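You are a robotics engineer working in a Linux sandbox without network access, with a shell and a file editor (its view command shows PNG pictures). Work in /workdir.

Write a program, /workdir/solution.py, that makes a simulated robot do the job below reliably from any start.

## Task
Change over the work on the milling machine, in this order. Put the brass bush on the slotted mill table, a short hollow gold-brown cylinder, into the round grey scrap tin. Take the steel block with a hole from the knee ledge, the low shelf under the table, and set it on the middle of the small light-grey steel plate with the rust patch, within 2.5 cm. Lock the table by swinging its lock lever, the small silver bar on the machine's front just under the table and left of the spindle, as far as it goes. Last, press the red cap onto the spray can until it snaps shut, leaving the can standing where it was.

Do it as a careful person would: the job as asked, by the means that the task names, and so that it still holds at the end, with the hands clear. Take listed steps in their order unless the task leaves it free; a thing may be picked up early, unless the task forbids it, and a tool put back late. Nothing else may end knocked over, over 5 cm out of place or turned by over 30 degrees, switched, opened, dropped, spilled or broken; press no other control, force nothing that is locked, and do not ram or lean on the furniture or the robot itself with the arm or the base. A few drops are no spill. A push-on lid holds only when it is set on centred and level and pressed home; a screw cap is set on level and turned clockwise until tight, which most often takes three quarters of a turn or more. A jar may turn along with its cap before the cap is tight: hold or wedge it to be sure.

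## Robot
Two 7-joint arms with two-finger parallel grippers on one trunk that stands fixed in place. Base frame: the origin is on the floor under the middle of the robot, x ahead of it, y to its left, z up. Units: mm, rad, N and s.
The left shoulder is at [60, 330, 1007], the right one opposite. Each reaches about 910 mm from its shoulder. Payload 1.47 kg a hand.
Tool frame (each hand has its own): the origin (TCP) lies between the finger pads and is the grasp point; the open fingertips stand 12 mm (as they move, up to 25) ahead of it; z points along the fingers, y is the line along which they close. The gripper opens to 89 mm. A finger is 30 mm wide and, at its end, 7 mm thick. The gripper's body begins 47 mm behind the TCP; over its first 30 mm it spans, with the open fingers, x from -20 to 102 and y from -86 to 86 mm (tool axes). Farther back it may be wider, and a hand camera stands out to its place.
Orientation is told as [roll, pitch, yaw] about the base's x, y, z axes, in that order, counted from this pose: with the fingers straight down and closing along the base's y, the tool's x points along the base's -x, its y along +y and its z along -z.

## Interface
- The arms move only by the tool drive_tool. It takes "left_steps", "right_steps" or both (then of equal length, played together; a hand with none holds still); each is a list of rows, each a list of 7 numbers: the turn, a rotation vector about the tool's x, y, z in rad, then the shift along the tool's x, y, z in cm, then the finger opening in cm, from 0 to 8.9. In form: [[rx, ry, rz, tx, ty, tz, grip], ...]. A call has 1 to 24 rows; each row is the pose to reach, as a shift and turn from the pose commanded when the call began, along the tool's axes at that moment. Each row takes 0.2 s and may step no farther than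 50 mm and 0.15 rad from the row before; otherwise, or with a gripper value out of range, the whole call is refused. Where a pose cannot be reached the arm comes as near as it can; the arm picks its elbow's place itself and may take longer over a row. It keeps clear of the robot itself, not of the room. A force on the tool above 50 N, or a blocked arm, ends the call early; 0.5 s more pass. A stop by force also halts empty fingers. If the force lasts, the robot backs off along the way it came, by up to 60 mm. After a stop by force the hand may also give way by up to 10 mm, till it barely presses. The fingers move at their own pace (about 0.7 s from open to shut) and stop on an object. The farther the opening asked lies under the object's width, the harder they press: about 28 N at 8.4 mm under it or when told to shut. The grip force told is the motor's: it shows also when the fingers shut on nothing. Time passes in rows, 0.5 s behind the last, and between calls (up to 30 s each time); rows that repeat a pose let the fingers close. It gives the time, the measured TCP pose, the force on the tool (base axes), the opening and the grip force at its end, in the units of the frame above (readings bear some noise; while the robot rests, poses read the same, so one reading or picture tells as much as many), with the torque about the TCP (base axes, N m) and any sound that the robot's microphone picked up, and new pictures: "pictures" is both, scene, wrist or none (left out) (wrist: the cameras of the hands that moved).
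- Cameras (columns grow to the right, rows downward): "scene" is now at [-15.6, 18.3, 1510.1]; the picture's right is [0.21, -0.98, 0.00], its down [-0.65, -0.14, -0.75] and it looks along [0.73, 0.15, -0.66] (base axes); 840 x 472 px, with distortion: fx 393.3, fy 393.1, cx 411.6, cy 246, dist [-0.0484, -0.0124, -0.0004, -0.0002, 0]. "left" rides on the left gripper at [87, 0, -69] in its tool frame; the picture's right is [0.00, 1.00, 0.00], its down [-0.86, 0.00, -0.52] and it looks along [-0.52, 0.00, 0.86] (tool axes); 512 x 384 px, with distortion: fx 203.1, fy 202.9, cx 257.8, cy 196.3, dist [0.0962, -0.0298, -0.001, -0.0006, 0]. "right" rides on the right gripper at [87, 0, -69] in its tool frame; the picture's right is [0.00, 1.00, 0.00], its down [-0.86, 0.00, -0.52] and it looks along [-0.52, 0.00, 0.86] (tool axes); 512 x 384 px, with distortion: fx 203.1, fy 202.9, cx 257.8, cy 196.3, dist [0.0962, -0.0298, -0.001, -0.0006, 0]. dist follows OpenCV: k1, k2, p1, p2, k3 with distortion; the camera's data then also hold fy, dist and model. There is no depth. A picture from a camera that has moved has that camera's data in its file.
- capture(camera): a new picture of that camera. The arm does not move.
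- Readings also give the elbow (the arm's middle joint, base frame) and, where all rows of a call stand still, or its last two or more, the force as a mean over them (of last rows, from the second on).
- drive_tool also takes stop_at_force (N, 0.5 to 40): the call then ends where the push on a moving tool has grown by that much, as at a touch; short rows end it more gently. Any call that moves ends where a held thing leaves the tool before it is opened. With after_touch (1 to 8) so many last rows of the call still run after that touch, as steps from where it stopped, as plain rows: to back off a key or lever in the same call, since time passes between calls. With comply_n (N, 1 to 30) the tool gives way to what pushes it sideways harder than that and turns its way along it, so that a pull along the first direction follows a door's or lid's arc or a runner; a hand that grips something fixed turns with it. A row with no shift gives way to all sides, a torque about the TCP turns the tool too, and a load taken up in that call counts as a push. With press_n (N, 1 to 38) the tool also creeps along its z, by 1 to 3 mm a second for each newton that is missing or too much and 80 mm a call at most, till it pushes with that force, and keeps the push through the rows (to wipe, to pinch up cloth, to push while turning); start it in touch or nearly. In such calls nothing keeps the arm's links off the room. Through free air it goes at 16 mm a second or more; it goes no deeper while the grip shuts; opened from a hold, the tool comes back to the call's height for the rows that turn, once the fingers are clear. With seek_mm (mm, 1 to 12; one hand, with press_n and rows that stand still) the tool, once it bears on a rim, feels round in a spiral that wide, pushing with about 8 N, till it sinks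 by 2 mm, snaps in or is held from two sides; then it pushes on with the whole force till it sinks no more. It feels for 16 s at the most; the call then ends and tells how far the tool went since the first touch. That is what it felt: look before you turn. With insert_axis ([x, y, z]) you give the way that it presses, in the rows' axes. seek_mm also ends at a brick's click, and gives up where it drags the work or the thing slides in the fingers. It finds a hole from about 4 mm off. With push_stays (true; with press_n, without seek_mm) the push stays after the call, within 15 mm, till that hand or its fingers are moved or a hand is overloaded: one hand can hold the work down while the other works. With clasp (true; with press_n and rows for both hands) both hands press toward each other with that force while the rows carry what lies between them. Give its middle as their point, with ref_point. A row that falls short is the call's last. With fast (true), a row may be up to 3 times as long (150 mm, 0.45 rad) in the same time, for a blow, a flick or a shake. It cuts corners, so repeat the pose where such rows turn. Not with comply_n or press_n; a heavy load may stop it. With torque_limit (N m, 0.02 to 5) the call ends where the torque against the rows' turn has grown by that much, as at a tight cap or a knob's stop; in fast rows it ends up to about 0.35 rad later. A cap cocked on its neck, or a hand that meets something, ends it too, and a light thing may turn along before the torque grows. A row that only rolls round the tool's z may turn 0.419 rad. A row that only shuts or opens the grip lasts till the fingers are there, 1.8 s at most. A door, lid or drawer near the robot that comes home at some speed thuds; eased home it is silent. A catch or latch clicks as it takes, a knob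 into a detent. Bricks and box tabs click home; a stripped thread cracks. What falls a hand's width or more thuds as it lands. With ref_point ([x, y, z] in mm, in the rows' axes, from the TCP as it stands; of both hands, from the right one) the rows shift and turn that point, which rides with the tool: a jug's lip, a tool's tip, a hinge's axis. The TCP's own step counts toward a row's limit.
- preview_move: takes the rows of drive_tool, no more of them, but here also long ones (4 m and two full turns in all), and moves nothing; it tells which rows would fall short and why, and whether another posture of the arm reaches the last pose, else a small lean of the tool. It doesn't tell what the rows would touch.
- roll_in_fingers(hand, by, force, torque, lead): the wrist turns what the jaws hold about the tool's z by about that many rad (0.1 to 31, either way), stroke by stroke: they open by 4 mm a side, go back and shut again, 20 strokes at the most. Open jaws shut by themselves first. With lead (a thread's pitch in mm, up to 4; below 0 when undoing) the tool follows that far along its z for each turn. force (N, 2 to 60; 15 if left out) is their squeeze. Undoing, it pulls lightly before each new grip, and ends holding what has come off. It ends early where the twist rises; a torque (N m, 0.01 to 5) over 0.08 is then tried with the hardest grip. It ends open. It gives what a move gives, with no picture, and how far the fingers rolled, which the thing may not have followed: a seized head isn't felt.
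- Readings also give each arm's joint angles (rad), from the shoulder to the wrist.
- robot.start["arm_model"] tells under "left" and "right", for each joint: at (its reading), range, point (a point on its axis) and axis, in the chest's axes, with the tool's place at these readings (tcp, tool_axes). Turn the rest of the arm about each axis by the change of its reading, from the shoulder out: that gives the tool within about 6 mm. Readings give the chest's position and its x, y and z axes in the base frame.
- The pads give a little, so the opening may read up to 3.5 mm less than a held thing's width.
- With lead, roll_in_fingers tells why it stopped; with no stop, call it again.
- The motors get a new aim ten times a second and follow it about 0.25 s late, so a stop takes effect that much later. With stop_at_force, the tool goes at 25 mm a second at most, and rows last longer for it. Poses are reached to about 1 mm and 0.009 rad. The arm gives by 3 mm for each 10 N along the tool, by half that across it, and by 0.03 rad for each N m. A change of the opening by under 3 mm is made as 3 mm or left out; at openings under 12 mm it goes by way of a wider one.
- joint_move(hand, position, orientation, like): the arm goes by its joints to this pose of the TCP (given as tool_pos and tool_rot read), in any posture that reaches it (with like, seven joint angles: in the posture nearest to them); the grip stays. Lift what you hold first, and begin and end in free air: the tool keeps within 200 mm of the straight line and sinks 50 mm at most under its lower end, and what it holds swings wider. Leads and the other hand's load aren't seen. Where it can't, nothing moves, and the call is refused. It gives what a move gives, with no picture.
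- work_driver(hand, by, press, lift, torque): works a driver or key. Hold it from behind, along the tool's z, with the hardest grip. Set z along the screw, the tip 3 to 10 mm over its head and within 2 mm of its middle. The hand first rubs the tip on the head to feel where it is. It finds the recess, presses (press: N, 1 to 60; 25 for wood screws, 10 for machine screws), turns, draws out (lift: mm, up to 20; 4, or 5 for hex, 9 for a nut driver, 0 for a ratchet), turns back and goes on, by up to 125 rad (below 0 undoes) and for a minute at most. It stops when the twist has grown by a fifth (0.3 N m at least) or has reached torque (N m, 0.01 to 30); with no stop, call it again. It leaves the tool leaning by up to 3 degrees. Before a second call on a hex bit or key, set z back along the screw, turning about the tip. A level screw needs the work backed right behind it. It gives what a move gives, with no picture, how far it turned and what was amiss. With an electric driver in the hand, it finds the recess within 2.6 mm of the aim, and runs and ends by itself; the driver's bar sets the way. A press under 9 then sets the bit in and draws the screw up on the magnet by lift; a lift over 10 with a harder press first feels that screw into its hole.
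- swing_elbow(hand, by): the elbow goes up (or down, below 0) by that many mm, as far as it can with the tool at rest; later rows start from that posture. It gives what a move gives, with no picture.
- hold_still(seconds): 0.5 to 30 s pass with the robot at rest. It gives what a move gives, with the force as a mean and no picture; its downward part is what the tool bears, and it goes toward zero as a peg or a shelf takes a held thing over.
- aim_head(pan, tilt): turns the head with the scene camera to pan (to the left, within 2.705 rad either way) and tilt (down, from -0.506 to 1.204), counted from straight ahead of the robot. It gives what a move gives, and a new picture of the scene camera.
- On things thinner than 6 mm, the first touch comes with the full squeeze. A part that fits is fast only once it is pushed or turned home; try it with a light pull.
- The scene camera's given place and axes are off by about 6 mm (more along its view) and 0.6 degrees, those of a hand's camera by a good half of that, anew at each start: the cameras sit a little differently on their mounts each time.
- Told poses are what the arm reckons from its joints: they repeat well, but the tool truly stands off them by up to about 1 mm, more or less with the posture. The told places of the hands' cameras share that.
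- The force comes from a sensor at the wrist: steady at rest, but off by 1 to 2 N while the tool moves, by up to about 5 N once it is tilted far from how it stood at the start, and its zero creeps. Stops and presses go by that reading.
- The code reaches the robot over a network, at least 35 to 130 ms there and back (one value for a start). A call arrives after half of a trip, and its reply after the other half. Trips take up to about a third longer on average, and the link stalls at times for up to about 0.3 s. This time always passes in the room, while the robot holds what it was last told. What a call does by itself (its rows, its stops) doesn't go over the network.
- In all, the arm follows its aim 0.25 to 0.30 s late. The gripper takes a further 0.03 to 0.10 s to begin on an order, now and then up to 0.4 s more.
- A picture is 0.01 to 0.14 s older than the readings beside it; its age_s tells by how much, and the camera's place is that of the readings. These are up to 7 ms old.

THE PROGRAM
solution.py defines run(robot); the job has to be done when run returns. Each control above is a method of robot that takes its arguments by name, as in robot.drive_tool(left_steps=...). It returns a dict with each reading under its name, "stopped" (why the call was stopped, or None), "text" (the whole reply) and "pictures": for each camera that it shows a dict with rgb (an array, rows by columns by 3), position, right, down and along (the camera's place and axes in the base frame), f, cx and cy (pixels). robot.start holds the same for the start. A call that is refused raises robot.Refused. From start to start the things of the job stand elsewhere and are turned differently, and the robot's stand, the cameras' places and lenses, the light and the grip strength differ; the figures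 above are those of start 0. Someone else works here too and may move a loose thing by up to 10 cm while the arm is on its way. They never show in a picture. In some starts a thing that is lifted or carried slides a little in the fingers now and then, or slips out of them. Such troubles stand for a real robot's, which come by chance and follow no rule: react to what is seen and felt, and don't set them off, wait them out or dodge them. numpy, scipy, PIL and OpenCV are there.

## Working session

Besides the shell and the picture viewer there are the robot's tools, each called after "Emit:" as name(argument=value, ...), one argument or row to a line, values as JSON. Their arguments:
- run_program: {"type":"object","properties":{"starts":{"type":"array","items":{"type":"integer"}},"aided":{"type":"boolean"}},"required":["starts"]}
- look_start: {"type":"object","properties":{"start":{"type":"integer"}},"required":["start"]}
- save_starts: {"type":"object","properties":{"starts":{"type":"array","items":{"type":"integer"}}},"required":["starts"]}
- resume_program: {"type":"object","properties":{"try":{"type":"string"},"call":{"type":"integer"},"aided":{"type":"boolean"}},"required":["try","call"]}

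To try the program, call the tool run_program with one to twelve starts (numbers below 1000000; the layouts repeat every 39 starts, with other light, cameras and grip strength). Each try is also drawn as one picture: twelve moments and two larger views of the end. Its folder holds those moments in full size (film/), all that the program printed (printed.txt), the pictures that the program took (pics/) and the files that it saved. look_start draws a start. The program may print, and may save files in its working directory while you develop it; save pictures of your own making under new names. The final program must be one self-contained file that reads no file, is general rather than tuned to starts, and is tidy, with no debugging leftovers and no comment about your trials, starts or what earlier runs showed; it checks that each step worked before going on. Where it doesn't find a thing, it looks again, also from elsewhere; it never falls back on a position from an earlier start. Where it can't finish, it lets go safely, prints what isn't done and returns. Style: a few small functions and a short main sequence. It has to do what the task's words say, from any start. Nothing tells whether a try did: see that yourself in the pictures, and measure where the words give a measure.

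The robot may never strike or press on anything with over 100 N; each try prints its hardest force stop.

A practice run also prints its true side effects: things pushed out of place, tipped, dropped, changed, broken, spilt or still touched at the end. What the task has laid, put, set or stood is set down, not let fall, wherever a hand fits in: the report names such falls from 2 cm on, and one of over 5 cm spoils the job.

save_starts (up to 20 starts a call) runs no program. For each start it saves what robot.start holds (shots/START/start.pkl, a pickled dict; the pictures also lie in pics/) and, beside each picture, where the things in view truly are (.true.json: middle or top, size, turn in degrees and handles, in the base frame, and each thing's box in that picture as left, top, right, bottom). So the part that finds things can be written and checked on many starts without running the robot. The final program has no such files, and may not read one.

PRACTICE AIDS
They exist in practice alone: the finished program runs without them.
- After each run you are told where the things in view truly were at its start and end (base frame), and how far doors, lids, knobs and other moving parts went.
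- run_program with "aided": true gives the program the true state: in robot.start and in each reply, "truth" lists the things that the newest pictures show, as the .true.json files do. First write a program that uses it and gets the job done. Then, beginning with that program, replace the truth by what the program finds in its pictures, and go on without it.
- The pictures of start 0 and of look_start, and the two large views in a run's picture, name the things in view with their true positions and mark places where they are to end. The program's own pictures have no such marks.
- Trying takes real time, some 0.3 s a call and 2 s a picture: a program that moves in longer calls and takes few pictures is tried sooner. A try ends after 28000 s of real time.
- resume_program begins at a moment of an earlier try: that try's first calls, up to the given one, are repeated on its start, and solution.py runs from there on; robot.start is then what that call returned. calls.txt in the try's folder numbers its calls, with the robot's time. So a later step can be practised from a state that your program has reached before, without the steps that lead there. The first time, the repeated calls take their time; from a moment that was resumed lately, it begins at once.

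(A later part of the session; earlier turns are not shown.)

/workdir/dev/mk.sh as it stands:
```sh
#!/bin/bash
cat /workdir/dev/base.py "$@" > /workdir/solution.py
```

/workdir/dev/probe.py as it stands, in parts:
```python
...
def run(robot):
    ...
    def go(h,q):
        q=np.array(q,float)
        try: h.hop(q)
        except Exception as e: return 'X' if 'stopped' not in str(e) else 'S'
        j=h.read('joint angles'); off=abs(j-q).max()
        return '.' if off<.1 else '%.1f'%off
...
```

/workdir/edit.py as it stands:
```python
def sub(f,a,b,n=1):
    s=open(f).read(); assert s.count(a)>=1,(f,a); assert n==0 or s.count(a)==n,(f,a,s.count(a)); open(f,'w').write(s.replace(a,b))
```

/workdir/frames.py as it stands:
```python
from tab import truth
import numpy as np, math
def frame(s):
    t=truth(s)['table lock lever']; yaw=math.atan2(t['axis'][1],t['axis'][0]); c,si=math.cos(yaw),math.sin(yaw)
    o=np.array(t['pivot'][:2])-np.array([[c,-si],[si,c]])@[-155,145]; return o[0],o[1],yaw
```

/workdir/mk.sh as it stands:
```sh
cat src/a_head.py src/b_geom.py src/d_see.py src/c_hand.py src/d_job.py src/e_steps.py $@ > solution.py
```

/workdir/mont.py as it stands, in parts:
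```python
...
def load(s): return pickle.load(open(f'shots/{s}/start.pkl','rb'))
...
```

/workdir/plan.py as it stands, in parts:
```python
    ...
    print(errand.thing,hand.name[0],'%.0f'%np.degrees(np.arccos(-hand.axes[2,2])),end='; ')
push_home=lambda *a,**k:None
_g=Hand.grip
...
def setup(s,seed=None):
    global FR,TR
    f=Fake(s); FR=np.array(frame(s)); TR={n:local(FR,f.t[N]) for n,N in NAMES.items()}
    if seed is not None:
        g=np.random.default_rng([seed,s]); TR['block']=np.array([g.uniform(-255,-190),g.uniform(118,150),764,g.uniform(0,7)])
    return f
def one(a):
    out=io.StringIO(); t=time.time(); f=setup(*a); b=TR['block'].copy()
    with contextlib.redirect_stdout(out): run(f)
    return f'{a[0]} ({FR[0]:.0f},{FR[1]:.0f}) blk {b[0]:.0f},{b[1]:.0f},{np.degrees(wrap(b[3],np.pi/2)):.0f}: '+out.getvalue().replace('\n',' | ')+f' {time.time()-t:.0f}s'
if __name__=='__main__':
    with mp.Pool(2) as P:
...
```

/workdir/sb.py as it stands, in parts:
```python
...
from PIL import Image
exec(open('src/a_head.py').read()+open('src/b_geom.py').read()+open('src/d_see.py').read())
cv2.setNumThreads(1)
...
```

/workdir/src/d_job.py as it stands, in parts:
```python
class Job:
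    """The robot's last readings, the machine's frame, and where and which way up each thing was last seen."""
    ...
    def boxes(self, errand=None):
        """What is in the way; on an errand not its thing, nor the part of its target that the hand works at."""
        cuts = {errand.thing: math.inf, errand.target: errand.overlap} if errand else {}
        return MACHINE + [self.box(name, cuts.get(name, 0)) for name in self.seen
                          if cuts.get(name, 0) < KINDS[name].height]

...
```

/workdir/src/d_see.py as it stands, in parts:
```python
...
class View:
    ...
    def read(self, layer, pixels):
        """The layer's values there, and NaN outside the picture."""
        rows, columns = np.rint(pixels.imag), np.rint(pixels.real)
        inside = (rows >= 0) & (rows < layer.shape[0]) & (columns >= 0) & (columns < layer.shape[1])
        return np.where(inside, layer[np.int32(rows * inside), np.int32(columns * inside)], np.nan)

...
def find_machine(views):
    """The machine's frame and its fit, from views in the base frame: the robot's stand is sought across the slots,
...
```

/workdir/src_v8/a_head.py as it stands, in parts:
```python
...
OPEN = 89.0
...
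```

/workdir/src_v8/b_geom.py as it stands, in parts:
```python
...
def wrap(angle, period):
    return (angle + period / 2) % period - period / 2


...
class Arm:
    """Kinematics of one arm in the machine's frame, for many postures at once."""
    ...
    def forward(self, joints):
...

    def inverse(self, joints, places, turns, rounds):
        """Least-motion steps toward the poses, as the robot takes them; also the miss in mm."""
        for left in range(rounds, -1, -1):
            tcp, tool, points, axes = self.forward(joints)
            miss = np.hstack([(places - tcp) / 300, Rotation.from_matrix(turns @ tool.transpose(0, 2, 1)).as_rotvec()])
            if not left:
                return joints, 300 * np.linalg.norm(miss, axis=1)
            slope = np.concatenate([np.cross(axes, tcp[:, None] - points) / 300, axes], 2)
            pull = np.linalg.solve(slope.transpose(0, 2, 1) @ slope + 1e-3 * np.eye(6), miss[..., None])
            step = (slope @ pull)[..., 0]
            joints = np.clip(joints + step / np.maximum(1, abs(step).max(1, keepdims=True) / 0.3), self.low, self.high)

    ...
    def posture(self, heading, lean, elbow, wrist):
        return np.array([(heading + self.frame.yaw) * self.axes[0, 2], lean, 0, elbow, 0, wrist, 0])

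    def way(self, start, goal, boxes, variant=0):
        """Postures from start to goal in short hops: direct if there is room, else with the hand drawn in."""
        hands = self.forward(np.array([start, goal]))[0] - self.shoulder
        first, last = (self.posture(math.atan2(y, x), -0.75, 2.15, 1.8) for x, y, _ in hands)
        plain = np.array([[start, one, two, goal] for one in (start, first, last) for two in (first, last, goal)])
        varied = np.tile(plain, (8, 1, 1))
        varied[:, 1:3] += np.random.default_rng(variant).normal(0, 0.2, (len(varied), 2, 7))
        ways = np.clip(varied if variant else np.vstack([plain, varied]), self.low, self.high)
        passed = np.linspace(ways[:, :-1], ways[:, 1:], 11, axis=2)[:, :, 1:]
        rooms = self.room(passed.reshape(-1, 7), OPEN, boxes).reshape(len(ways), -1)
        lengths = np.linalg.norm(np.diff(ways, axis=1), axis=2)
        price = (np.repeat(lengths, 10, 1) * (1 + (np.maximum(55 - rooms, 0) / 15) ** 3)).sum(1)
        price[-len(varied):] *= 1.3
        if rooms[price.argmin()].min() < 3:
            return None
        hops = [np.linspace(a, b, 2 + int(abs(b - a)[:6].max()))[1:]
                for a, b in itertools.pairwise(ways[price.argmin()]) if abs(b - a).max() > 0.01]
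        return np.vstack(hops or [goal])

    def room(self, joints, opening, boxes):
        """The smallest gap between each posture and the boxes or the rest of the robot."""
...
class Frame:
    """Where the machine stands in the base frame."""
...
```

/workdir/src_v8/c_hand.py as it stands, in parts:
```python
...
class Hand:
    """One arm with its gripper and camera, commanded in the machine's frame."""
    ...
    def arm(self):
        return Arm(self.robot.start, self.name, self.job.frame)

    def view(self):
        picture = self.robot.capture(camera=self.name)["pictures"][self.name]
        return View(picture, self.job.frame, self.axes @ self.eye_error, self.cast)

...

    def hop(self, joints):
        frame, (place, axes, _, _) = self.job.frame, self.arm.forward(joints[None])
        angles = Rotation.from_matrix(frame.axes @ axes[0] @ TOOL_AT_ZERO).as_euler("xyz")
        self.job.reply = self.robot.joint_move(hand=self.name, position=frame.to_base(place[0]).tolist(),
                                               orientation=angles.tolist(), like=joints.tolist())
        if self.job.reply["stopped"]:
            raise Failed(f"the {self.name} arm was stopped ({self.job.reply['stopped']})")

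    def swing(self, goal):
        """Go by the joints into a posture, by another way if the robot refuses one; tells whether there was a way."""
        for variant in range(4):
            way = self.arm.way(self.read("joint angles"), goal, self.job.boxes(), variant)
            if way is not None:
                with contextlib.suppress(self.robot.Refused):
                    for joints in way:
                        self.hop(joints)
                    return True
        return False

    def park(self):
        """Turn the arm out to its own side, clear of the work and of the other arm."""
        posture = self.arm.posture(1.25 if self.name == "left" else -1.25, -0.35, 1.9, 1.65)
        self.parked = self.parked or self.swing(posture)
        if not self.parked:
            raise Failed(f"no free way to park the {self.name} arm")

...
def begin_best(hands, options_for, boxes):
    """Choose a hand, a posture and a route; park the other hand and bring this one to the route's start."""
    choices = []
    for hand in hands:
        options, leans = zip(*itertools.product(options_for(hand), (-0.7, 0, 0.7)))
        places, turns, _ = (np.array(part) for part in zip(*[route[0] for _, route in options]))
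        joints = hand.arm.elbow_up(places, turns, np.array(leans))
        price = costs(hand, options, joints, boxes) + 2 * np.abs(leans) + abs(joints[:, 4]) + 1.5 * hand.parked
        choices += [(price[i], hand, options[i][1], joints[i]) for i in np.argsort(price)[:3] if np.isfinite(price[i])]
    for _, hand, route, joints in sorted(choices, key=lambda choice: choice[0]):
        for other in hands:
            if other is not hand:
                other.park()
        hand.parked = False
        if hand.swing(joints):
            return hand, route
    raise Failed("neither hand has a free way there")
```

```bash
cd /workdir && sh mk.sh && export OMP_NUM_THREADS=1 && cat > hopstat.py <<'E'
"hop goals of the planner, offline"
import sys,pickle,multiprocessing as mp
exec(open('plan.py').read().split("def one(a)")[0])
costs=_c
H=[]; _h=Hand.hop
def hop(s,j):
    H.append((s.name,s.read('joint angles'),j)); _h(s,j)
Hand.hop=hop
def one(s):
    H.clear(); out=io.StringIO(); f=setup(s)
    with contextlib.redirect_stdout(out): run(f)
    A={h:Arm(f.start,h,Frame()) for h in('left','right')}; R=[]
    for h,a,b in H:
        T,_,P,_=A[h].forward(b[None]); w=P[0,5]-A[h].shoulder
        R.append((np.hypot(*w[:2]),b[1],b[3],b[5],abs(b[2]),abs(b[4])))
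    R=np.array(R)
    return s,list(H),f'{s:2d} ({FR[0]:.0f},{FR[1]:4.0f},{FR[2]:5.2f}) hops {len(H)} radial {np.sort(R[:,0])[:3].round()} q2 {np.sort(R[:,1])[:3].round(2)} q3 {R[:,4].max():.1f} q5 {R[:,5].max():.1f} '+out.getvalue().replace('\n',' | ')[-80:]
if __name__=='__main__':
    D={}
    with mp.Pool(2) as P:
        for s,h,r in P.imap(one,eval(sys.argv[1])): print(r,flush=True); D[s]=h
    pickle.dump(D,open('hops.pkl','wb'))
E
time python hopstat.py 'range(39)'
python - <<'E'
exec(''.join(open(f'src/{n}.py').read() for n in('a_head','b_geom')))
import pickle
A=Arm(pickle.load(open('shots/6/start.pkl','rb')),'left',Frame())
np.set_printoptions(suppress=True,precision=2)
for q,r in(((-.9,2.2,1.5),'base'),((-1.2,2.0,1.8),'x'),((-1.2,2.3,1.8),'ok'),((-1.35,2.3,1.8),'x'),((-1.55,2.6,1.8),'ok'),((-1.65,2.6,1.8),'x'),((-1.65,2.8,1.8),'ok'),((-1.8,2.8,1.8),'x'),((-1.2,2.3,1.2),'x'),((-1.2,2.6,1.2),'ok'),((-1.35,2.6,1.2),'x'),((-1.35,2.8,1.2),'ok'),((-1.55,2.8,1.2),'x'),((-1.2,2.6,.6),'x'),((-1.2,2.8,.6),'ok'),((-1.35,2.8,.6),'x'),((-1.4,2.6,1.3),'ok'),((-1.62,2.68,1.13),'x')):
    T,R,P,_=A.forward(np.array([[0,q[0],0,q[1],0,q[2],0]])); print(q,r,(T[0]-A.shoulder).round(),'tilt %.0f'%np.degrees(np.arctan2(R[0,0,2],-R[0,2,2])),'wrist',(P[0,5]-A.shoulder).round(),(P[0,6]-A.shoulder).round())
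E
```

```text
(-0.9, 2.2, 1.5) base [267.  -0. 182.] tilt 20 wrist [112.  -0. 389.] [217.  -0. 324.]
(-1.2, 2.0, 1.8) x [130.  -0. 277.] tilt 31 wrist [-62.  -0. 449.] [ 53.  -0. 405.]
(-1.2, 2.3, 1.8) ok [149.  -0. 158.] tilt 14 wrist [ 16.  -0. 379.] [113.  -0. 303.]
(-1.35, 2.3, 1.8) x [124.  -0. 179.] tilt 22 wrist [-41.  -0. 378.] [ 66.  -0. 317.]
(-1.55, 2.6, 1.8) ok [111.  -0.  82.] tilt 17 wrist [-33.  -0. 296.] [ 67.  -0. 225.]
(-1.65, 2.6, 1.8) x [102.  -0.  92.] tilt 22 wrist [-63.  -0. 291.] [ 45.  -0. 231.]
(-1.65, 2.8, 1.8) ok [106.  -0.  12.] tilt 11 wrist [-15.  -0. 240.] [ 78.  -0. 159.]
(-1.8, 2.8, 1.8) x [104.  -0.  28.] tilt 20 wrist [-51.  -0. 235.] [ 53.  -0. 169.]
(-1.2, 2.3, 1.2) x [251.  -0. 272.] tilt 48 wrist [ 16.  -0. 379.] [139.  -0. 372.]
(-1.2, 2.6, 1.2) ok [263.  -0. 117.] tilt 31 wrist [ 70.  -0. 290.] [185.  -0. 246.]
(-1.35, 2.6, 1.2) x [242.  -0. 155.] tilt 40 wrist [ 26.  -0. 297.] [147.  -0. 271.]
(-1.35, 2.8, 1.2) ok [240.  -0.  52.] tilt 28 wrist [ 56.  -0. 234.] [169.  -0. 184.]
(-1.55, 2.8, 1.2) x [225.  -0.  99.] tilt 40 wrist [  9.  -0. 240.] [129.  -0. 214.]
(-1.2, 2.6, 0.6) x [326.  -0. 256.] tilt 65 wrist [ 70.  -0. 290.] [190.  -0. 318.]
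(-1.2, 2.8, 0.6) ok [335.  -0. 139.] tilt 54 wrist [ 91.  -0. 222.] [214.  -0. 227.]
(-1.35, 2.8, 0.6) x [310.  -0. 187.] tilt 63 wrist [ 56.  -0. 234.] [177.  -0. 256.]
(-1.4, 2.6, 1.3) ok [220.  -0. 146.] tilt 37 wrist [ 11.  -0. 298.] [130.  -0. 266.]
(-1.62, 2.68, 1.13) x [211.  -0. 192.] tilt 55 wrist [-34.  -0. 273.] [ 89.  -0. 279.]multiprocessing.pool.RemoteTraceback: 
"""
Traceback (most recent call last):
  File "/workdir/hopstat.py", line 11, in one
    with contextlib.redirect_stdout(out): run(f)
                                          ~~~^^^
  File "<string>", line 1044, in run
  File "<string>", line 1024, in attempt
  File "<string>", line 945, in scrap_bush
  File "<string>", line 718, in is_home
  File "<string>", line 710, in scan_from
  File "<string>", line 657, in scan
  File "<string>", line 397, in holds_brass
AttributeError: 'Hand' object has no attribute 'tint_fit'
"""

The above exception was the direct cause of the following exception:

Traceback (most recent call last):
  File "/workdir/hopstat.py", line 21, in <module>
    for s,h,r in P.imap(one,eval(sys.argv[1])): print(r,flush=True); D[s]=h
                 ~~~~~~^^^^^^^^^^^^^^^^^^^^^^^
AttributeError: 'Hand' object has no attribute 'tint_fit'

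real	0m1.907s
user	0m1.952s
sys	0m0.412s
```

```bash
cd /workdir && export OMP_NUM_THREADS=1 && python - <<'E'
exec(''.join(open(f'src/{n}.py').read() for n in('a_head','b_geom')))
import pickle
A=Arm(pickle.load(open('shots/6/start.pkl','rb')),'left',Frame())
np.set_printoptions(suppress=True,precision=2)
def det(q):
    tcp,tool,points,axes=A.forward(np.array([q],float))
    slope=np.concatenate([np.cross(axes, tcp[:, None] - points) / 300, axes], 2)[0]
    return np.array([np.linalg.det(np.delete(slope,k,0)) for k in range(7)])
for q,r in(((-.9,2.2,1.5),'base'),((-1.2,2.0,1.8),'x'),((-1.2,2.3,1.8),'ok'),((-1.35,2.3,1.8),'x'),((-1.55,2.6,1.8),'ok'),((-1.65,2.6,1.8),'x'),((-1.65,2.8,1.8),'ok'),((-1.8,2.8,1.8),'x'),((-1.2,2.3,1.2),'x'),((-1.2,2.6,1.2),'ok'),((-1.35,2.6,1.2),'x'),((-1.35,2.8,1.2),'ok'),((-1.55,2.8,1.2),'x'),((-1.2,2.6,.6),'x'),((-1.2,2.8,.6),'ok'),((-1.35,2.8,.6),'x'),((-1.4,2.6,1.3),'ok'),((-1.62,2.68,1.13),'x'),((-1.2,1.7,1.2),'.7'),((-1.45,2,1.2),'ok?'),((-1.45,2.3,1.2),'ok?'),((-1.45,2.6,1.2),'ok?')):
    print(q,r,det([0,q[0],0,q[1],0,q[2],0])[[0,2,4,6]])
print(det([-0.9,-1.06,-0.02,2.31,-2.42,-1.29,2.23]),det([-0.26,-1.09,0.08,2.16,-0.27,1.68,1.76]),det([-0.62,-1.15,0.02,2.44,-1.83,-0.13,0.78]))
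print(det([0.2,0.24,-0.72,1.26,0.68,2.85,-2.58]),det([-1.381, -1.681, 1.986, 2.761, 0.105, -1.152, 1.658]))
E
```

```text
(-0.9, 2.2, 1.5) base [-1.64  0.7   0.92 -1.02]
(-1.2, 2.0, 1.8) x [-1.76 -0.02  0.92 -1.32]
(-1.2, 2.3, 1.8) ok [-1.49  0.31  0.62 -1.13]
(-1.35, 2.3, 1.8) x [-1.49  0.08  0.65 -1.18]
(-1.55, 2.6, 1.8) ok [-1.02  0.11  0.4  -0.86]
(-1.65, 2.6, 1.8) x [-1.02  0.    0.4  -0.85]
(-1.65, 2.8, 1.8) ok [-0.68  0.14  0.28 -0.59]
(-1.8, 2.8, 1.8) x [-0.68  0.04  0.27 -0.57]
(-1.2, 2.3, 1.2) x [-1.44  0.3   1.26 -1.13]
(-1.2, 2.6, 1.2) ok [-0.98  0.44  0.83 -0.8 ]
(-1.35, 2.6, 1.2) x [-0.98  0.3   0.87 -0.83]
(-1.35, 2.8, 1.2) ok [-0.65  0.33  0.6  -0.57]
(-1.55, 2.8, 1.2) x [-0.65  0.21  0.62 -0.59]
(-1.2, 2.6, 0.6) x [-0.64  0.36  1.08 -0.8 ]
(-1.2, 2.8, 0.6) ok [-0.42  0.33  0.75 -0.55]
(-1.35, 2.8, 0.6) x [-0.42  0.28  0.79 -0.57]
(-1.4, 2.6, 1.3) ok [-1.01  0.26  0.81 -0.84]
(-1.62, 2.68, 1.13) x [-0.83  0.1   0.82 -0.75]
(-1.2, 1.7, 1.2) .7 [-1.68 -0.41  1.89 -1.3 ]
(-1.45, 2, 1.2) ok? [-1.7  -0.46  1.76 -1.4 ]
(-1.45, 2.3, 1.2) ok? [-1.44 -0.06  1.34 -1.2 ]
(-1.45, 2.6, 1.2) ok? [-0.98  0.21  0.89 -0.85]
[ 1.03 -0.01 -0.08  0.13 -0.59 -0.53  0.79] [-1.67  0.14  0.34 -0.08  0.87  0.38 -1.14] [-0.06 -0.01  0.03  0.06 -0.21  0.05  0.25]
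[-0.38  0.09  0.5  -0.04  0.01  0.08  0.18] [-0.23 -0.5   0.17  0.02  0.24  0.05 -0.63]
```

```bash
cd /workdir && export OMP_NUM_THREADS=1 && sed -i 's/^push_home=lambda/holds_brass=lambda *a:False\npush_home=lambda/' plan.py && time python hopstat.py 'range(39)' | cut -c1-120
```

```text
 0 (725,  30, 0.00) hops 26 radial [182. 182. 182.] q2 [-0.78 -0.78 -0.78] q3 0.4 q5 1.6 bush l 15; block l 55; cap r 50
 1 (725,  30, 0.00) hops 37 radial [163. 182. 182.] q2 [-0.78 -0.78 -0.78] q3 0.4 q5 1.6 bush l 15; block r 55; cap r 50
 2 (725,  30, 0.00) hops 29 radial [163. 182. 182.] q2 [-0.78 -0.78 -0.78] q3 0.4 q5 1.6 bush l 15; block l 45; cap r 50
 3 (675,  80, 0.00) hops 42 radial [129. 129. 129.] q2 [-1.01 -1.01 -1.01] q3 0.7 q5 1.8 bush l 15; block r 63; cap r 50
 4 (775,  30, 0.00) hops 29 radial [163. 204. 231.] q2 [-0.75 -0.62 -0.58] q3 0.4 q5 1.7 bush l 22; block l 45; cap r 50
 5 (775,  30, 0.00) hops 32 radial [163. 204. 231.] q2 [-0.78 -0.75 -0.62] q3 1.3 q5 1.7 bush l 15; block l 72; cap r 50
 6 (775,  30, 0.00) hops 27 radial [230. 232. 232.] q2 [-0.66 -0.58 -0.58] q3 1.1 q5 1.7 bush l 15; block l 63; cap r 50
 7 (569,-527,-0.79) hops 36 radial [14. 14. 14.] q2 [-1.45 -1.45 -1.45] q3 0.5 q5 1.0 bush r 15; block l 45; cap r 50; A
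 8 (725,  30, 0.00) hops 28 radial [163. 182. 182.] q2 [-0.78 -0.78 -0.78] q3 0.4 q5 1.6 bush l 15; block l 45; cap r 50
 9 (725,  80, 0.00) hops 38 radial [163. 163. 179.] q2 [-0.79 -0.79 -0.79] q3 0.3 q5 1.8 bush l 15; block r 55; cap r 50
10 (725,  30, 0.00) hops 28 radial [163. 182. 182.] q2 [-0.78 -0.78 -0.78] q3 0.4 q5 1.6 bush l 15; block l 45; cap r 50
11 (725,  80, 0.00) hops 30 radial [163. 179. 179.] q2 [-0.79 -0.79 -0.79] q3 0.3 q5 1.8 bush l 15; block l 45; cap r 58
12 (725,  30, 0.00) hops 27 radial [163. 182. 182.] q2 [-0.78 -0.78 -0.78] q3 0.4 q5 1.6 bush l 15; block l 63; cap r 50
13 (725,  30, 0.00) hops 26 radial [163. 182. 182.] q2 [-0.78 -0.78 -0.78] q3 0.4 q5 1.6 bush l 15; block l 45; cap r 50
14 (725,  30, 0.00) hops 39 radial [163. 163. 163.] q2 [-0.78 -0.78 -0.78] q3 0.9 q5 1.6 bush l 15; block l 72; cap l 50
15 (725,  30, 0.00) hops 38 radial [163. 163. 163.] q2 [-0.78 -0.78 -0.78] q3 0.4 q5 1.6 bush l 15; block r 55; cap r 50
16 (725,  30, 0.00) hops 40 radial [163. 163. 163.] q2 [-0.78 -0.78 -0.78] q3 0.4 q5 1.6 bush l 15; block l 55; cap l 50
17 (675,  80, 0.00) hops 40 radial [129. 129. 129.] q2 [-1.02 -1.02 -1.02] q3 0.4 q5 1.8 bush l 15; block r 45; cap r 50
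18 (675,  80, 0.00) hops 49 radial [129. 129. 129.] q2 [-1.01 -1.01 -1.01] q3 0.4 q5 1.8 bush l 15; block r 55; cap l 50
19 (675,  80, 0.00) hops 32 radial [129. 129. 129.] q2 [-1.11 -1.06 -1.01] q3 0.8 q5 1.8 bush l 15; block l 63; cap r 50
20 (534,-491,-0.79) hops 35 radial [37. 37. 37.] q2 [-1.63 -1.63 -1.63] q3 1.1 q5 1.0 bush r 30; block r 45; cap r 50; A
21 (725,  30, 0.00) hops 29 radial [163. 182. 182.] q2 [-0.78 -0.78 -0.78] q3 0.4 q5 1.6 bush l 15; block l 45; cap r 50
22 (625,  30, 0.00) hops 41 radial [83. 83. 83.] q2 [-1.24 -1.24 -1.24] q3 0.8 q5 1.7 bush l 15; block l 72; cap r 50; A
23 (825,  30, 0.00) hops 33 radial [163. 163. 204.] q2 [-0.75 -0.75 -0.72] q3 1.4 q5 0.9 bush l 15; block l 45; cap r 50
24 (725,  80, 0.00) hops 27 radial [163. 179. 179.] q2 [-0.79 -0.79 -0.79] q3 0.3 q5 1.8 bush l 15; block l 45; cap r 50
25 (725,  30, 0.00) hops 26 radial [163. 182. 182.] q2 [-0.78 -0.78 -0.78] q3 0.4 q5 1.6 bush l 15; block l 45; cap r 50
26 (725,  80, 0.00) hops 27 radial [163. 179. 179.] q2 [-0.79 -0.79 -0.79] q3 0.3 q5 1.8 bush l 15; block l 45; cap r 50
27 (725,  30, 0.00) hops 36 radial [182. 182. 182.] q2 [-0.78 -0.78 -0.78] q3 0.4 q5 1.6 bush l 15; block r 55; cap r 50
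28 (725,  80, 0.00) hops 38 radial [163. 163. 163.] q2 [-0.79 -0.79 -0.79] q3 0.3 q5 1.8 bush l 15; block l 45; cap l 50
29 (725,  30, 0.00) hops 25 radial [182. 182. 182.] q2 [-0.78 -0.78 -0.78] q3 0.4 q5 1.6 bush l 15; block l 45; cap r 50
30 (725,  80, 0.00) hops 29 radial [163. 180. 180.] q2 [-0.79 -0.79 -0.79] q3 0.3 q5 1.8 bush l 15; block l 45; cap r 50
31 (775,  80, 0.00) hops 29 radial [163. 204. 217.] q2 [-0.75 -0.71 -0.65] q3 1.1 q5 1.0 bush l 15; block l 45; cap r 50
32 (675,  30, 0.00) hops 38 radial [133. 133. 133.] q2 [-1. -1. -1.] q3 0.5 q5 1.6 bush l 15; block r 63; cap r 50; All 
33 (725,  30, 0.00) hops 35 radial [182. 182. 182.] q2 [-0.78 -0.78 -0.78] q3 0.4 q5 1.6 bush l 15; block r 63; cap r 50
34 (775,  30, 0.00) hops 29 radial [163. 204. 231.] q2 [-0.75 -0.62 -0.58] q3 0.4 q5 1.7 bush l 22; block l 45; cap r 50
35 (775,  30, 0.00) hops 25 radial [231. 231. 231.] q2 [-0.58 -0.58 -0.58] q3 1.0 q5 1.7 bush l 15; block l 63; cap r 50
36 (725,  30, 0.00) hops 36 radial [163. 163. 182.] q2 [-0.78 -0.78 -0.78] q3 0.4 q5 1.6 bush l 15; block r 45; cap r 50
37 (675,  30, 0.00) hops 26 radial [132. 132. 132.] q2 [-1. -1. -1.] q3 0.5 q5 1.6 bush l 15; block l 45; cap r 50; All 
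38 (675,  30, 0.00) hops 30 radial [132. 132. 132.] q2 [-1. -1. -1.] q3 1.5 q5 1.6 bush l 15; block l 45; cap r 58; All 
real	7m5.433s
user	13m36.071s
sys	0m14.028s
```

```bash
cd /workdir && cat > dev/probe.py <<'E'


import pickle
def run(robot):
    job=Job(robot)
    job.frame,_=find_machine([hand.view() for hand in job.hands])
    L,R=job.hands
    L.park(); R.park()
    g=np.random.default_rng(1); D=[]
    lo=np.array([-1.2,-1.6,-1.3,1.2,-1.8,0.2,-2.2]); hi=np.array([1.2,0.3,1.3,2.85,1.8,2.5,2.2])
    home=np.array([0,-0.75,0,2.15,0,1.8,0.])
    for n in range(700):
        j=L.read('joint angles')
        inside=(j>lo-.1).all() and (j<hi+.1).all()
        for k in range(30):
            c=np.clip(j+g.uniform(-1,1,(40,7))*g.choice([0.4,0.9]),lo,hi) if inside else np.clip(home+g.normal(0,.15,(40,7)),lo,hi)
            T,A,P,_=L.arm.forward(c)
            ok=(T[:,2]>1000)&(T[:,2]<1330)&(A[:,2,2]<-0.15)&(L.arm.room(c,OPEN,job.boxes())>40)&(np.hypot(*(P[:,5,:2]-L.arm.shoulder[:2]).T)<280)
            c=[q for q in c[ok] if not inside or L.arm.room(np.linspace(j,q,8),OPEN,job.boxes()).min()>20]
            if c: break
        q=c[0] if c else home; t=job.reply['clock']
        try: L.hop(q); st='ok'
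        except Exception as e: st=str(e)[:60]
        D.append((j,q,L.read('joint angles'),st,job.reply['clock']-t))
    pickle.dump(D,open('probe.pkl','wb'))
    print(len(D),sum(abs(d[1]-d[2]).max()>.1 for d in D))
E
sh mk.sh dev/probe.py
```

```text
(no output)
```

Emit:
run_program(
  starts=[23],
)

```text
start 23: the program ran to its end; ended at 1279 s after 707 calls; force stops 0; side effects: none; picture: runs/070_start23/film.png
truly, at the start (base frame, mm): blind bush middle [765.0, 227.0, 978.0], turned -90.0 degrees; scrap tin middle [745.0, 376.0, 970.0], turned -90.0 degrees; half-chamfered steel block middle [579.0, 167.0, 746.0], turned -174.0 degrees; steel plate middle [765.0, 227.0, 948.0], turned -90.0 degrees; table lock lever middle [670.0, 165.0, 815.0], turned to 0.0 degrees (shut 0.0, open 70.0); penetrating oil can middle [725.0, -228.0, 1021.0], turned -68.0 degrees; mains switch middle [658.0, -25.0, 1422.0], turned to 90.0 degrees (shut 0.0, open 90.0); speed dial middle [658.0, -25.0, 1475.0], turned to 0.0 degrees (shut -50.0, open 50.0); lid middle [705.0, -130.0, 963.0], turned -90.0 degrees; quill lock lever middle [793.0, -98.0, 1332.0], turned to 0.0 degrees (shut 0.0, open 80.0); stop button middle [661.0, -55.0, 1540.0], slid to -0.0 (shut 0.0, open 5.0); start button middle [661.0, 5.0, 1540.0], slid to -0.0 (shut 0.0, open 5.0)
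truly, at the end (base frame, mm): blind bush middle [765.0, 227.0, 978.0], turned -90.0 degrees; scrap tin middle [745.0, 376.0, 970.0], turned -90.0 degrees; half-chamfered steel block middle [579.0, 167.0, 746.0], turned -174.0 degrees; steel plate middle [765.0, 227.0, 948.0], turned -90.0 degrees; table lock lever middle [670.0, 165.0, 815.0], turned to 0.0 degrees (shut 0.0, open 70.0); penetrating oil can middle [725.0, -228.0, 1021.0], turned -68.0 degrees; green tray middle [150.0, -920.0, 914.0], turned -89.0 degrees; plug gauge middle [-26.0, -849.0, 908.0], turned -75.0 degrees
truly, parts that move: table lock lever turns from 0 (shut) to 70 (open) degrees: 0 at the start, 0 to 0 on the way, 0 at the end; mains switch turns from 0 (shut) to 90 (open) degrees: 90 at the start, 90 to 90 on the way, 90 at the end; speed dial turns from -50 (shut) to 50 (open) degrees: 0 at the start, 0 to 0 on the way, 0 at the end; quill lock lever turns from 0 (shut) to 80 (open) degrees: 0 at the start, 0 to 0 on the way, 0 at the end; stop button slides from 0 (shut) to 5 (open) mm: -0 at the start, -0 to -0 on the way, -0 at the end; start button slides from 0 (shut) to 5 (open) mm: -0 at the start, -0 to -0 on the way, -0 at the end; left table handwheel turns from 0 (shut) to 360 (open) degrees: 0 at the start, 0 to 0 on the way, 0 at the end; mill table slides from -60 (shut) to 60 (open) mm: 0 at the start, 0 to 0 on the way, 0 at the end
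700 109
```

```bash
cd /workdir && sh mk.sh && export OMP_NUM_THREADS=1 && cat > an.py <<'E'
exec(''.join(open(f'src/{n}.py').read() for n in('a_head','b_geom')))
import pickle,sys
A=Arm(pickle.load(open('shots/23/start.pkl','rb')),'left',Frame())
np.set_printoptions(suppress=True,precision=2,linewidth=200)
def dets(q):
    tcp,tool,points,axes=A.forward(np.array([q],float))
    slope=np.concatenate([np.cross(axes, tcp[:, None] - points) / 300, axes], 2)[0]
    return np.array([np.linalg.det(np.delete(slope,k,0)) for k in range(7)])
def rad(q): return np.hypot(*(A.forward(np.array([q]))[2][0,5]-A.shoulder)[:2])
D=pickle.load(open('runs/070_start23/probe.pkl','rb'))
if __name__=='__main__':
  X=np.array([(dets(a)[2],dets(b)[2],dets(b)[2]/np.linalg.norm(dets(b)),rad(b),abs(b-c).max(),st!='ok',abs(a-b).max(),abs(b[2]-c[2])) for a,b,c,st,t in D])
  bad=X[:,4]>.1
  print('refused',X[:,5].sum(),'subst',(bad&(X[:,5]==0)).sum())
  for col,edges in((1,[-3,-.5,-.2,0,.1,.2,.3,.4,.5,.6,.8,1,3]),(2,[-1,-.2,0,.05,.1,.15,.2,.25,.3,.4,.5,1]),(3,[0,50,80,110,140,170,200,240,300])):
    print(col,' '.join(f'[{a},{b}) {(m&bad&(X[:,5]==0)).sum()}+{(m&(X[:,5]==1)).sum()}/{m.sum()};' for a,b in zip(edges,edges[1:]) for m in[(X[:,col]>=a)&(X[:,col]<b)]))
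  n=0
  for i in np.where(bad)[0]:
    a,b,c,st,t=D[i]
    if X[i,1]>.3 and n<40: n+=1; print(i,a,b,c if st=='ok' else st[:30],X[i,:4],'%.1f'%t)
E
python an.py
```

```text
refused 7.0 subst 102
1 [-3,-0.5) 5+0/8; [-0.5,-0.2) 15+1/22; [-0.2,0) 13+4/41; [0,0.1) 25+1/48; [0.1,0.2) 21+0/85; [0.2,0.3) 18+1/121; [0.3,0.4) 3+0/70; [0.4,0.5) 2+0/59; [0.5,0.6) 0+0/59; [0.6,0.8) 0+0/89; [0.8,1) 0+0/67; [1,3) 0+0/31;
2 [-1,-0.2) 8+1/12; [-0.2,0) 25+4/59; [0,0.05) 13+0/26; [0.05,0.1) 16+0/40; [0.1,0.15) 16+2/53; [0.15,0.2) 14+0/44; [0.2,0.25) 10+0/66; [0.25,0.3) 0+0/84; [0.3,0.4) 0+0/134; [0.4,0.5) 0+0/119; [0.5,1) 0+0/63;
3 [0,50) 7+2/28; [50,80) 14+0/33; [80,110) 6+3/55; [110,140) 14+0/78; [140,170) 16+0/112; [170,200) 18+0/139; [200,240) 17+1/133; [240,300) 10+1/122;
212 [-0.13 -0.46  0.27  2.55  1.43  1.29  1.53] [-0.26 -0.97  0.29  2.3   1.57  1.76  1.57] [ 0.25 -0.88  0.12  2.31  1.35  1.37  1.61] [  0.9    0.41   0.2  141.41] 2.1
321 [-0.08 -0.71 -0.08  2.28  0.11  1.69  0.01] [-0.88 -0.92 -0.6   2.13  0.31  1.55  0.09] [-0.99 -0.86 -0.56  2.13  0.38  1.58  0.02] [  0.97   0.41   0.19 223.47] 2.6
529 [ 0.04 -0.6   0.01  2.18 -0.01  1.9   0.22] [-0.5  -1.01  0.62  2.5  -0.88  1.66  0.33] [-0.38 -0.93  0.57  2.48 -0.93  1.76  0.39] [  1.08   0.39   0.24 204.51] 1.8
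540 [-0.39 -0.82 -0.03  1.94  0.16  1.44 -0.15] [-0.62 -1.16  0.06  2.23  0.05  1.21  0.12] [ 0.11 -0.64 -0.06  1.69  2.63 -1.36 -2.49] [ 0.63  0.31  0.13 27.1 ] 4.5
671 [ 1.15 -0.44 -0.14  2.37  0.26  0.24  0.75] [ 0.56 -1.22  0.14  2.48 -0.15  1.13  0.58] [ 1.46 -0.67 -0.1   2.06  2.39 -1.37 -1.85] [ 0.47  0.38  0.2  63.35] 3.7
```

```bash
cd /workdir && export OMP_NUM_THREADS=1 && python - <<'E'
from an import *
H=pickle.load(open('hops.pkl','rb'))
for s,hs in H.items():
    st=pickle.load(open(f'shots/{s}/start.pkl','rb'))
    out=[]
    for i,(h,a,b) in enumerate(hs):
        d=dets(b); sh=d[2]/np.linalg.norm(d)
        if sh<.3: out.append(f'{i}{h[0]}:{sh:.2f}'+('' if b[5]>0 else '(flip)'))
    if out: print(s,*out)
# failure details near threshold
for a,b,c,st,t in D:
    d=dets(b); sh=d[2]/np.linalg.norm(d)
    if .15<sh and abs(b-c).max()>.1: print('%.2f/%.1f'%(sh,abs(b-c).max()),end=' ')
E
```

```text
0 14l:0.23(flip)
3 21r:-0.68(flip)
5 14l:0.16(flip) 15l:0.09(flip) 16l:0.09(flip) 17l:0.20(flip)
6 14l:0.16(flip)
7 3r:0.17 4r:0.26 21l:-0.52(flip) 27r:0.17 28r:0.28 32r:0.17
12 14l:-0.16(flip)
16 14l:0.27
19 15l:0.29(flip) 16l:0.06(flip) 17l:0.15(flip)
20 4r:0.07 5r:0.21 23l:-0.46(flip) 29r:0.07 30r:0.27 31r:0.07
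22 8l:0.30 11l:0.30 12l:0.30 27l:0.30
23 16l:0.15(flip) 17l:0.18(flip) 18l:0.25
31 15l:0.14(flip) 16l:0.04(flip)
35 12l:0.07(flip)
38 24r:-0.12
0.19/0.2 0.22/0.6 0.20/0.8 0.23/0.1 0.16/0.4 0.23/0.5 0.15/0.1 0.20/0.5 0.21/0.8 0.24/0.2 0.18/0.4 0.22/2.3 0.22/1.8 0.19/2.1 0.25/0.6 0.19/0.1 0.19/2.3 0.17/0.2 0.16/1.3 0.18/1.6 0.20/0.9 0.16/0.6 0.24/0.1 0.20/2.5 
```

```bash
cd /workdir && export OMP_NUM_THREADS=1 && python - <<'E'
from edit import sub
G='src/b_geom.py'; H='src/c_hand.py'
sub(G,'''    def inverse(self, joints, places, turns, rounds):
        """Least-motion steps toward the poses, as the robot takes them; also the miss in mm."""
        for left in range(rounds, -1, -1):
            tcp, tool, points, axes = self.forward(joints)
''','''    def slopes(self, joints):
        """The tool's pose, and how each joint shifts (in 300 mm) and turns it."""
        tcp, tool, points, axes = self.forward(joints)
        return tcp, tool, np.concatenate([np.cross(axes, tcp[:, None] - points) / 300, axes], 2)

    def is_definite(self, joints):
        """Whether the tool's pose and the third joint pin each posture down; if not, joint_move may take another."""
        slope = self.slopes(joints)[2]
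        minors = np.linalg.det([np.delete(slope, joint, 1) for joint in range(7)])
        return minors[2] > 0.27 * np.linalg.norm(minors, axis=0)

    def inverse(self, joints, places, turns, rounds):
        """Least-motion steps toward the poses, as the robot takes them; also the miss in mm."""
        for left in range(rounds, -1, -1):
            tcp, tool, slope = self.slopes(joints)
''')
sub(G,'''            slope = np.concatenate([np.cross(axes, tcp[:, None] - points) / 300, axes], 2)
            pull''','''            pull''')
sub(G,'''        plain = np.array([[start, one, two, goal] for one in (start, first, last) for two in (first, last, goal)])
''','''        corners = itertools.combinations_with_replacement((start, first, last, goal), 2)
        plain = np.array([[start, one, two, goal] for one, two in corners])
''')
sub(G,'''        passed = np.linspace(ways[:, :-1], ways[:, 1:], 11, axis=2)[:, :, 1:]
''','''        passed = np.linspace(ways[:, :-1], ways[:, 1:], 11, axis=2)
''')
sub(G,'''np.repeat(lengths, 10, 1)''','''np.repeat(lengths, 11, 1)''')
sub(G,'''        if rooms[price.argmin()].min() < 3:
            return None
        hops = [np.linspace(a, b, 2 + int(abs(b - a)[:6].max()))[1:]
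                for a, b in itertools.pairwise(ways[price.argmin()]) if abs(b - a).max() > 0.01]
        return np.vstack(hops or [goal])
''','''        price[~(self.is_definite(ways[:, 1]) & self.is_definite(ways[:, 2]))] = np.inf
        room = rooms[price.argmin()]
        if np.isinf(price.min()) or room[np.argmax(room > 3):].min() < 3:  # a tight spot may be left, not entered
            return None
        hops = np.vstack([np.linspace(a, b, 2 + int(abs(b - a)[:6].max()))[1:]
                          for a, b in itertools.pairwise(ways[price.argmin()]) if abs(b - a).max() > 0.01] or [goal])
        return hops[self.is_definite(hops)]
''')
sub(H,'''    def hop(self, joints):
        frame,''','''    def hop(self, joints):
        """One move by the joints; tells whether the arm took the posture."""
        frame,''')
sub(H,'''was stopped ({self.job.reply['stopped']})")
''','''was stopped ({self.job.reply['stopped']})")
        return abs(self.read("joint angles") - joints).max() < 0.2
''')
sub(H,'''            if way is not None:
                with contextlib.suppress(self.robot.Refused):
                    for joints in way:
                        self.hop(joints)
                    return True
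''','''            with contextlib.suppress(self.robot.Refused):
                if way is not None and all(map(self.hop, way)):
                    return True
''')
sub(H,'''        choices += [''','''        price[~hand.arm.is_definite(joints)] = np.inf
        choices += [''')
E
sed -i 's/H.append((s.name,s.read(.joint angles.),j)); _h(s,j)/H.append((s.name,s.read("joint angles"),j)); return _h(s,j)/' hopstat.py
cat > plan2.py <<'E'
"offline planning check printing the chosen price: python plan2.py '<starts>' [jitter seed]"
import sys
exec(open('plan.py').read().split("def one(a)")[0])
costs=_c
_sorted=sorted
def sorted(x,**k):
    r=_sorted(x,**k)
    if r and isinstance(r[0],tuple) and isinstance(r[0][1],Hand): print('%s%.0f'%(r[0][1].name[0],r[0][0]),end=' ')
    return r
_sw=Hand.swing
def sw(s,g):
    r=_sw(s,g)
    if not r: print('NOWAY',end=' ')
    return r
Hand.swing=sw
def one(a):
    out=io.StringIO(); t=time.time(); f=setup(*a); b=TR['block'].copy()
    with contextlib.redirect_stdout(out): run(f)
    return f'{a[0]} ({FR[0]:.0f},{FR[1]:.0f}) {b[0]:.0f},{b[1]:.0f},{np.degrees(wrap(b[3],np.pi/2)):.0f}: '+out.getvalue().replace('\n',' | ').replace('All done. |','')
if __name__=='__main__':
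    with mp.Pool(2) as P:
        for r in P.imap(one,[(s,int(sys.argv[2]) if len(sys.argv)>2 else None) for s in eval(sys.argv[1])]): print(r,flush=True)
E
time python plan2.py '[0,3,5,6,7,12,16,19,20,22,23,31,35,38]'
```

```text
0 (725,30) -216,140,-25: l1 NOWAY l0 NOWAY l0 NOWAY l1 NOWAY l1 NOWAY scrap_bush: did not find the bush and the tin | l0 NOWAY l0 NOWAY l1 NOWAY l1 NOWAY scrap_bush: did not find the bush and the tin | NOWAY park: no free way to park the right arm | NOWAY park: no free way to park the right arm | Not done: bush into the tin; block onto the plate; lock the table; cap onto the can | 
3 (675,80) -200,141,-32: l1 NOWAY l0 NOWAY l0 NOWAY l1 NOWAY l1 NOWAY scrap_bush: did not find the bush and the tin | l0 NOWAY l0 NOWAY l1 NOWAY l1 NOWAY scrap_bush: did not find the bush and the tin | NOWAY park: no free way to park the right arm | NOWAY park: no free way to park the right arm | Not done: bush into the tin; block onto the plate; lock the table; cap onto the can | 
5 (775,30) -189,144,-38: l1 NOWAY l0 NOWAY l0 NOWAY l1 NOWAY l1 NOWAY scrap_bush: did not find the bush and the tin | l0 NOWAY l0 NOWAY l1 NOWAY l1 NOWAY scrap_bush: did not find the bush and the tin | NOWAY park: no free way to park the right arm | NOWAY park: no free way to park the right arm | Not done: bush into the tin; block onto the plate; lock the table; cap onto the can | 
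6 (775,30) -191,136,2: l1 NOWAY l0 NOWAY l0 NOWAY l1 NOWAY l1 NOWAY scrap_bush: did not find the bush and the tin | l0 NOWAY l0 NOWAY l1 NOWAY l1 NOWAY scrap_bush: did not find the bush and the tin | NOWAY park: no free way to park the right arm | NOWAY park: no free way to park the right arm | Not done: bush into the tin; block onto the plate; lock the table; cap onto the can | 
7 (569,-527) -239,139,8: l0 NOWAY l0 NOWAY l1 NOWAY scrap_bush: did not find the bush and the tin | l0 NOWAY l0 NOWAY l1 NOWAY scrap_bush: did not find the bush and the tin | NOWAY park: no free way to park the right arm | NOWAY park: no free way to park the right arm | Not done: bush into the tin; block onto the plate; lock the table; cap onto the can | 
12 (725,30) -193,140,-27: l1 NOWAY l0 NOWAY l0 NOWAY l1 NOWAY l1 NOWAY scrap_bush: did not find the bush and the tin | l0 NOWAY l0 NOWAY l1 NOWAY l1 NOWAY scrap_bush: did not find the bush and the tin | NOWAY park: no free way to park the right arm | NOWAY park: no free way to park the right arm | Not done: bush into the tin; block onto the plate; lock the table; cap onto the can | 
16 (725,30) -205,142,-9: l1 NOWAY l0 NOWAY l0 NOWAY l1 NOWAY l1 NOWAY scrap_bush: did not find the bush and the tin | l0 NOWAY l0 NOWAY l1 NOWAY l1 NOWAY scrap_bush: did not find the bush and the tin | NOWAY park: no free way to park the right arm | NOWAY park: no free way to park the right arm | Not done: bush into the tin; block onto the plate; lock the table; cap onto the can | 
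19 (675,80) -189,144,-33: l1 NOWAY l0 NOWAY l0 NOWAY l1 NOWAY l1 NOWAY scrap_bush: did not find the bush and the tin | l0 NOWAY l0 NOWAY l1 NOWAY l1 NOWAY scrap_bush: did not find the bush and the tin | NOWAY park: no free way to park the right arm | NOWAY park: no free way to park the right arm | Not done: bush into the tin; block onto the plate; lock the table; cap onto the can | 
20 (534,-491) -233,135,14: l0 NOWAY l1 NOWAY l7 NOWAY scrap_bush: did not find the bush and the tin | l0 NOWAY l1 NOWAY l7 NOWAY scrap_bush: did not find the bush and the tin | NOWAY park: no free way to park the right arm | NOWAY park: no free way to park the right arm | Not done: bush into the tin; block onto the plate; lock the table; cap onto the can | 
22 (625,30) -184,143,-28: l4 NOWAY l2 NOWAY l3 NOWAY l1 NOWAY l4 NOWAY scrap_bush: did not find the bush and the tin | l2 NOWAY l3 NOWAY l1 NOWAY l4 NOWAY scrap_bush: did not find the bush and the tin | NOWAY park: no free way to park the right arm | NOWAY park: no free way to park the right arm | Not done: bush into the tin; block onto the plate; lock the table; cap onto the can | 
23 (825,30) -246,137,6: l1 NOWAY l0 NOWAY l0 NOWAY l1 NOWAY l1 NOWAY scrap_bush: did not find the bush and the tin | l0 NOWAY l0 NOWAY l1 NOWAY l1 NOWAY scrap_bush: did not find the bush and the tin | NOWAY park: no free way to park the right arm | NOWAY park: no free way to park the right arm | Not done: bush into the tin; block onto the plate; lock the table; cap onto the can | 
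31 (775,80) -233,135,14: l1 NOWAY l0 NOWAY l0 NOWAY l1 NOWAY l1 NOWAY scrap_bush: did not find the bush and the tin | l0 NOWAY l0 NOWAY l1 NOWAY l1 NOWAY scrap_bush: did not find the bush and the tin | NOWAY park: no free way to park the right arm | NOWAY park: no free way to park the right arm | Not done: bush into the tin; block onto the plate; lock the table; cap onto the can | 
35 (775,30) -193,138,-6: l1 NOWAY l0 NOWAY l0 NOWAY l1 NOWAY l1 NOWAY scrap_bush: did not find the bush and the tin | l0 NOWAY l0 NOWAY l1 NOWAY l1 NOWAY scrap_bush: did not find the bush and the tin | NOWAY park: no free way to park the right arm | NOWAY park: no free way to park the right arm | Not done: bush into the tin; block onto the plate; lock the table; cap onto the can | 
38 (675,30) -233,135,14: l2 NOWAY l0 NOWAY l1 NOWAY l1 NOWAY l2 NOWAY scrap_bush: did not find the bush and the tin | l0 NOWAY l1 NOWAY l1 NOWAY l2 NOWAY scrap_bush: did not find the bush and the tin | NOWAY park: no free way to park the right arm | NOWAY park: no free way to park the right arm | Not done: bush into the tin; block onto the plate; lock the table; cap onto the can | 
real	0m44.304s
user	1m14.251s
sys	0m8.321s
```

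```bash
cd /workdir && export OMP_NUM_THREADS=1 && python - <<'E'
exec(''.join(open(f'src/{n}.py').read() for n in('a_head','b_geom')))
import pickle
np.set_printoptions(suppress=True,precision=2,linewidth=200)
for s in (0,20,479):
  st=pickle.load(open(f'shots/{s}/start.pkl','rb'))
  for h in('left','right'):
    A=Arm(st,h,Frame()); q=np.array([[0,-.75,0,2.15,0,1.8,0]]); T,R,P,ax=A.forward(q)
    sl=A.slopes(q)[2]
    print(s,h,T[0].round(),ax[0].round(1).tolist(),np.linalg.det([np.delete(sl,k,1) for k in range(7)])[:,0])
E
```

```text
0 left [ 285.  330. 1141.] [[0.0, 0.0, -1.0], [0.0, 1.0, 0.0], [0.7, -0.0, -0.7], [0.0, 1.0, -0.0], [-1.0, 0.0, -0.2], [0.0, 1.0, 0.0], [0.1, -0.0, 1.0]] [-1.66  0.    0.89 -0.    0.56  0.   -0.91]
0 right [ 285. -330. 1141.] [[0.0, 0.0, 1.0], [0.0, 1.0, 0.0], [-0.7, -0.0, 0.7], [-0.0, 1.0, -0.0], [1.0, -0.0, 0.2], [0.0, 1.0, -0.0], [-0.1, -0.0, -1.0]] [ 1.66  0.   -0.89  0.   -0.56 -0.    0.91]
20 left [ 285.  330. 1141.] [[0.0, 0.0, -1.0], [-0.0, 1.0, 0.0], [0.7, 0.0, -0.7], [-0.0, 1.0, -0.0], [-1.0, -0.0, -0.2], [-0.0, 1.0, -0.0], [0.1, 0.0, 1.0]] [-1.66 -0.    0.89  0.    0.56 -0.   -0.91]
20 right [ 285. -330. 1141.] [[0.0, 0.0, 1.0], [-0.0, 1.0, 0.0], [-0.7, 0.0, 0.7], [-0.0, 1.0, -0.0], [1.0, 0.0, 0.2], [-0.0, 1.0, 0.0], [-0.1, 0.0, -1.0]] [ 1.66 -0.   -0.89 -0.   -0.56  0.    0.91]
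479 left [ 284.  330. 1141.] [[0.0, 0.0, -1.0], [-0.0, 1.0, 0.0], [0.7, 0.0, -0.7], [0.0, 1.0, -0.0], [-1.0, -0.0, -0.2], [-0.0, 1.0, 0.0], [0.1, -0.0, 1.0]] [-1.66  0.    0.89 -0.    0.56  0.   -0.91]
479 right [ 285. -330. 1141.] [[0.0, 0.0, 1.0], [0.0, 1.0, 0.0], [-0.7, 0.0, 0.7], [0.0, 1.0, -0.0], [1.0, -0.0, 0.2], [0.0, 1.0, -0.0], [-0.1, 0.0, -1.0]] [ 1.66  0.   -0.89 -0.   -0.56 -0.    0.91]
```

```bash
cd /workdir && export OMP_NUM_THREADS=1 && python - <<'E'
from edit import sub
sub('src/b_geom.py','return minors[2] > 0.27','return -self.axes[0, 2] * minors[2] > 0.27')
E
time python plan2.py '[0,3,5,6,7,12,16,19,20,22,23,31,35,38]'
```

```text
0 (725,30) -216,140,-25: r0 l2 l0 bush l 15; l0 l0 l1 r14 block r 63; l2 r4 r0 r2 cap r 50; r0  
3 (675,80) -200,141,-32: r1 l2 l0 bush l 15; l0 l0 l3 r26 block r 63; l2 r9 r1 r2 cap r 50; r1  
5 (775,30) -189,144,-38: r0 l2 l0 bush l 15; l0 l0 l1 r23 block r 63; l2 r4 r0 r4 cap r 50; r0  
6 (775,30) -191,136,2: r0 l2 l0 bush l 15; l0 l0 l1 r11 block r 72; l2 r4 r0 r2 cap r 50; r0  
7 (569,-527) -239,139,8: r9 r1 r1 bush r 15; r1 r1 r1 l6 block l 45; l0 l8 r10 r7 cap r 50; r9  
12 (725,30) -193,140,-27: r0 l2 l0 bush l 15; l0 l0 l1 r32 block r 55; l2 r4 r0 r2 cap r 50; r0  
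16 (725,30) -205,142,-9: r0 l2 l0 bush l 15; l0 l0 l1 r10 block r 55; l2 r4 r0 l4 cap l 50; l1  
19 (675,80) -189,144,-33: r1 l2 l0 bush l 15; l0 l0 l3 l36 block l 63; l0 r9 r1 r2 cap r 50; r1  
20 (534,-491) -233,135,14: l0 r5 bush r 30; r1 r1 r1 r6 block r 45; r1 l9 r9 r8 cap r 50; r7  
22 (625,30) -184,143,-28: r0 l3 l0 bush l 15; l2 l2 r2 l65 block l 72; l2 r9 r0 r3 cap r 50; r0  
23 (825,30) -246,137,6: r0 l2 l0 bush l 15; l0 l0 l1 l4 block l 45; l0 r4 r0 r4 cap r 50; r0  
31 (775,80) -233,135,14: r1 l2 l1 bush l 15; l0 l0 l1 l4 block l 45; l0 r4 r1 r2 cap r 50; r1  
35 (775,30) -193,138,-6: r0 l2 l0 bush l 15; l0 l0 l1 r12 block r 63; l2 r4 r0 r2 cap r 50; r0  
38 (675,30) -233,135,14: r0 l2 l0 bush l 15; l0 l0 l1 l6 block l 45; l0 r4 r0 r7 cap r 58; r0  
real	2m37.488s
user	5m0.540s
sys	0m7.453s
```

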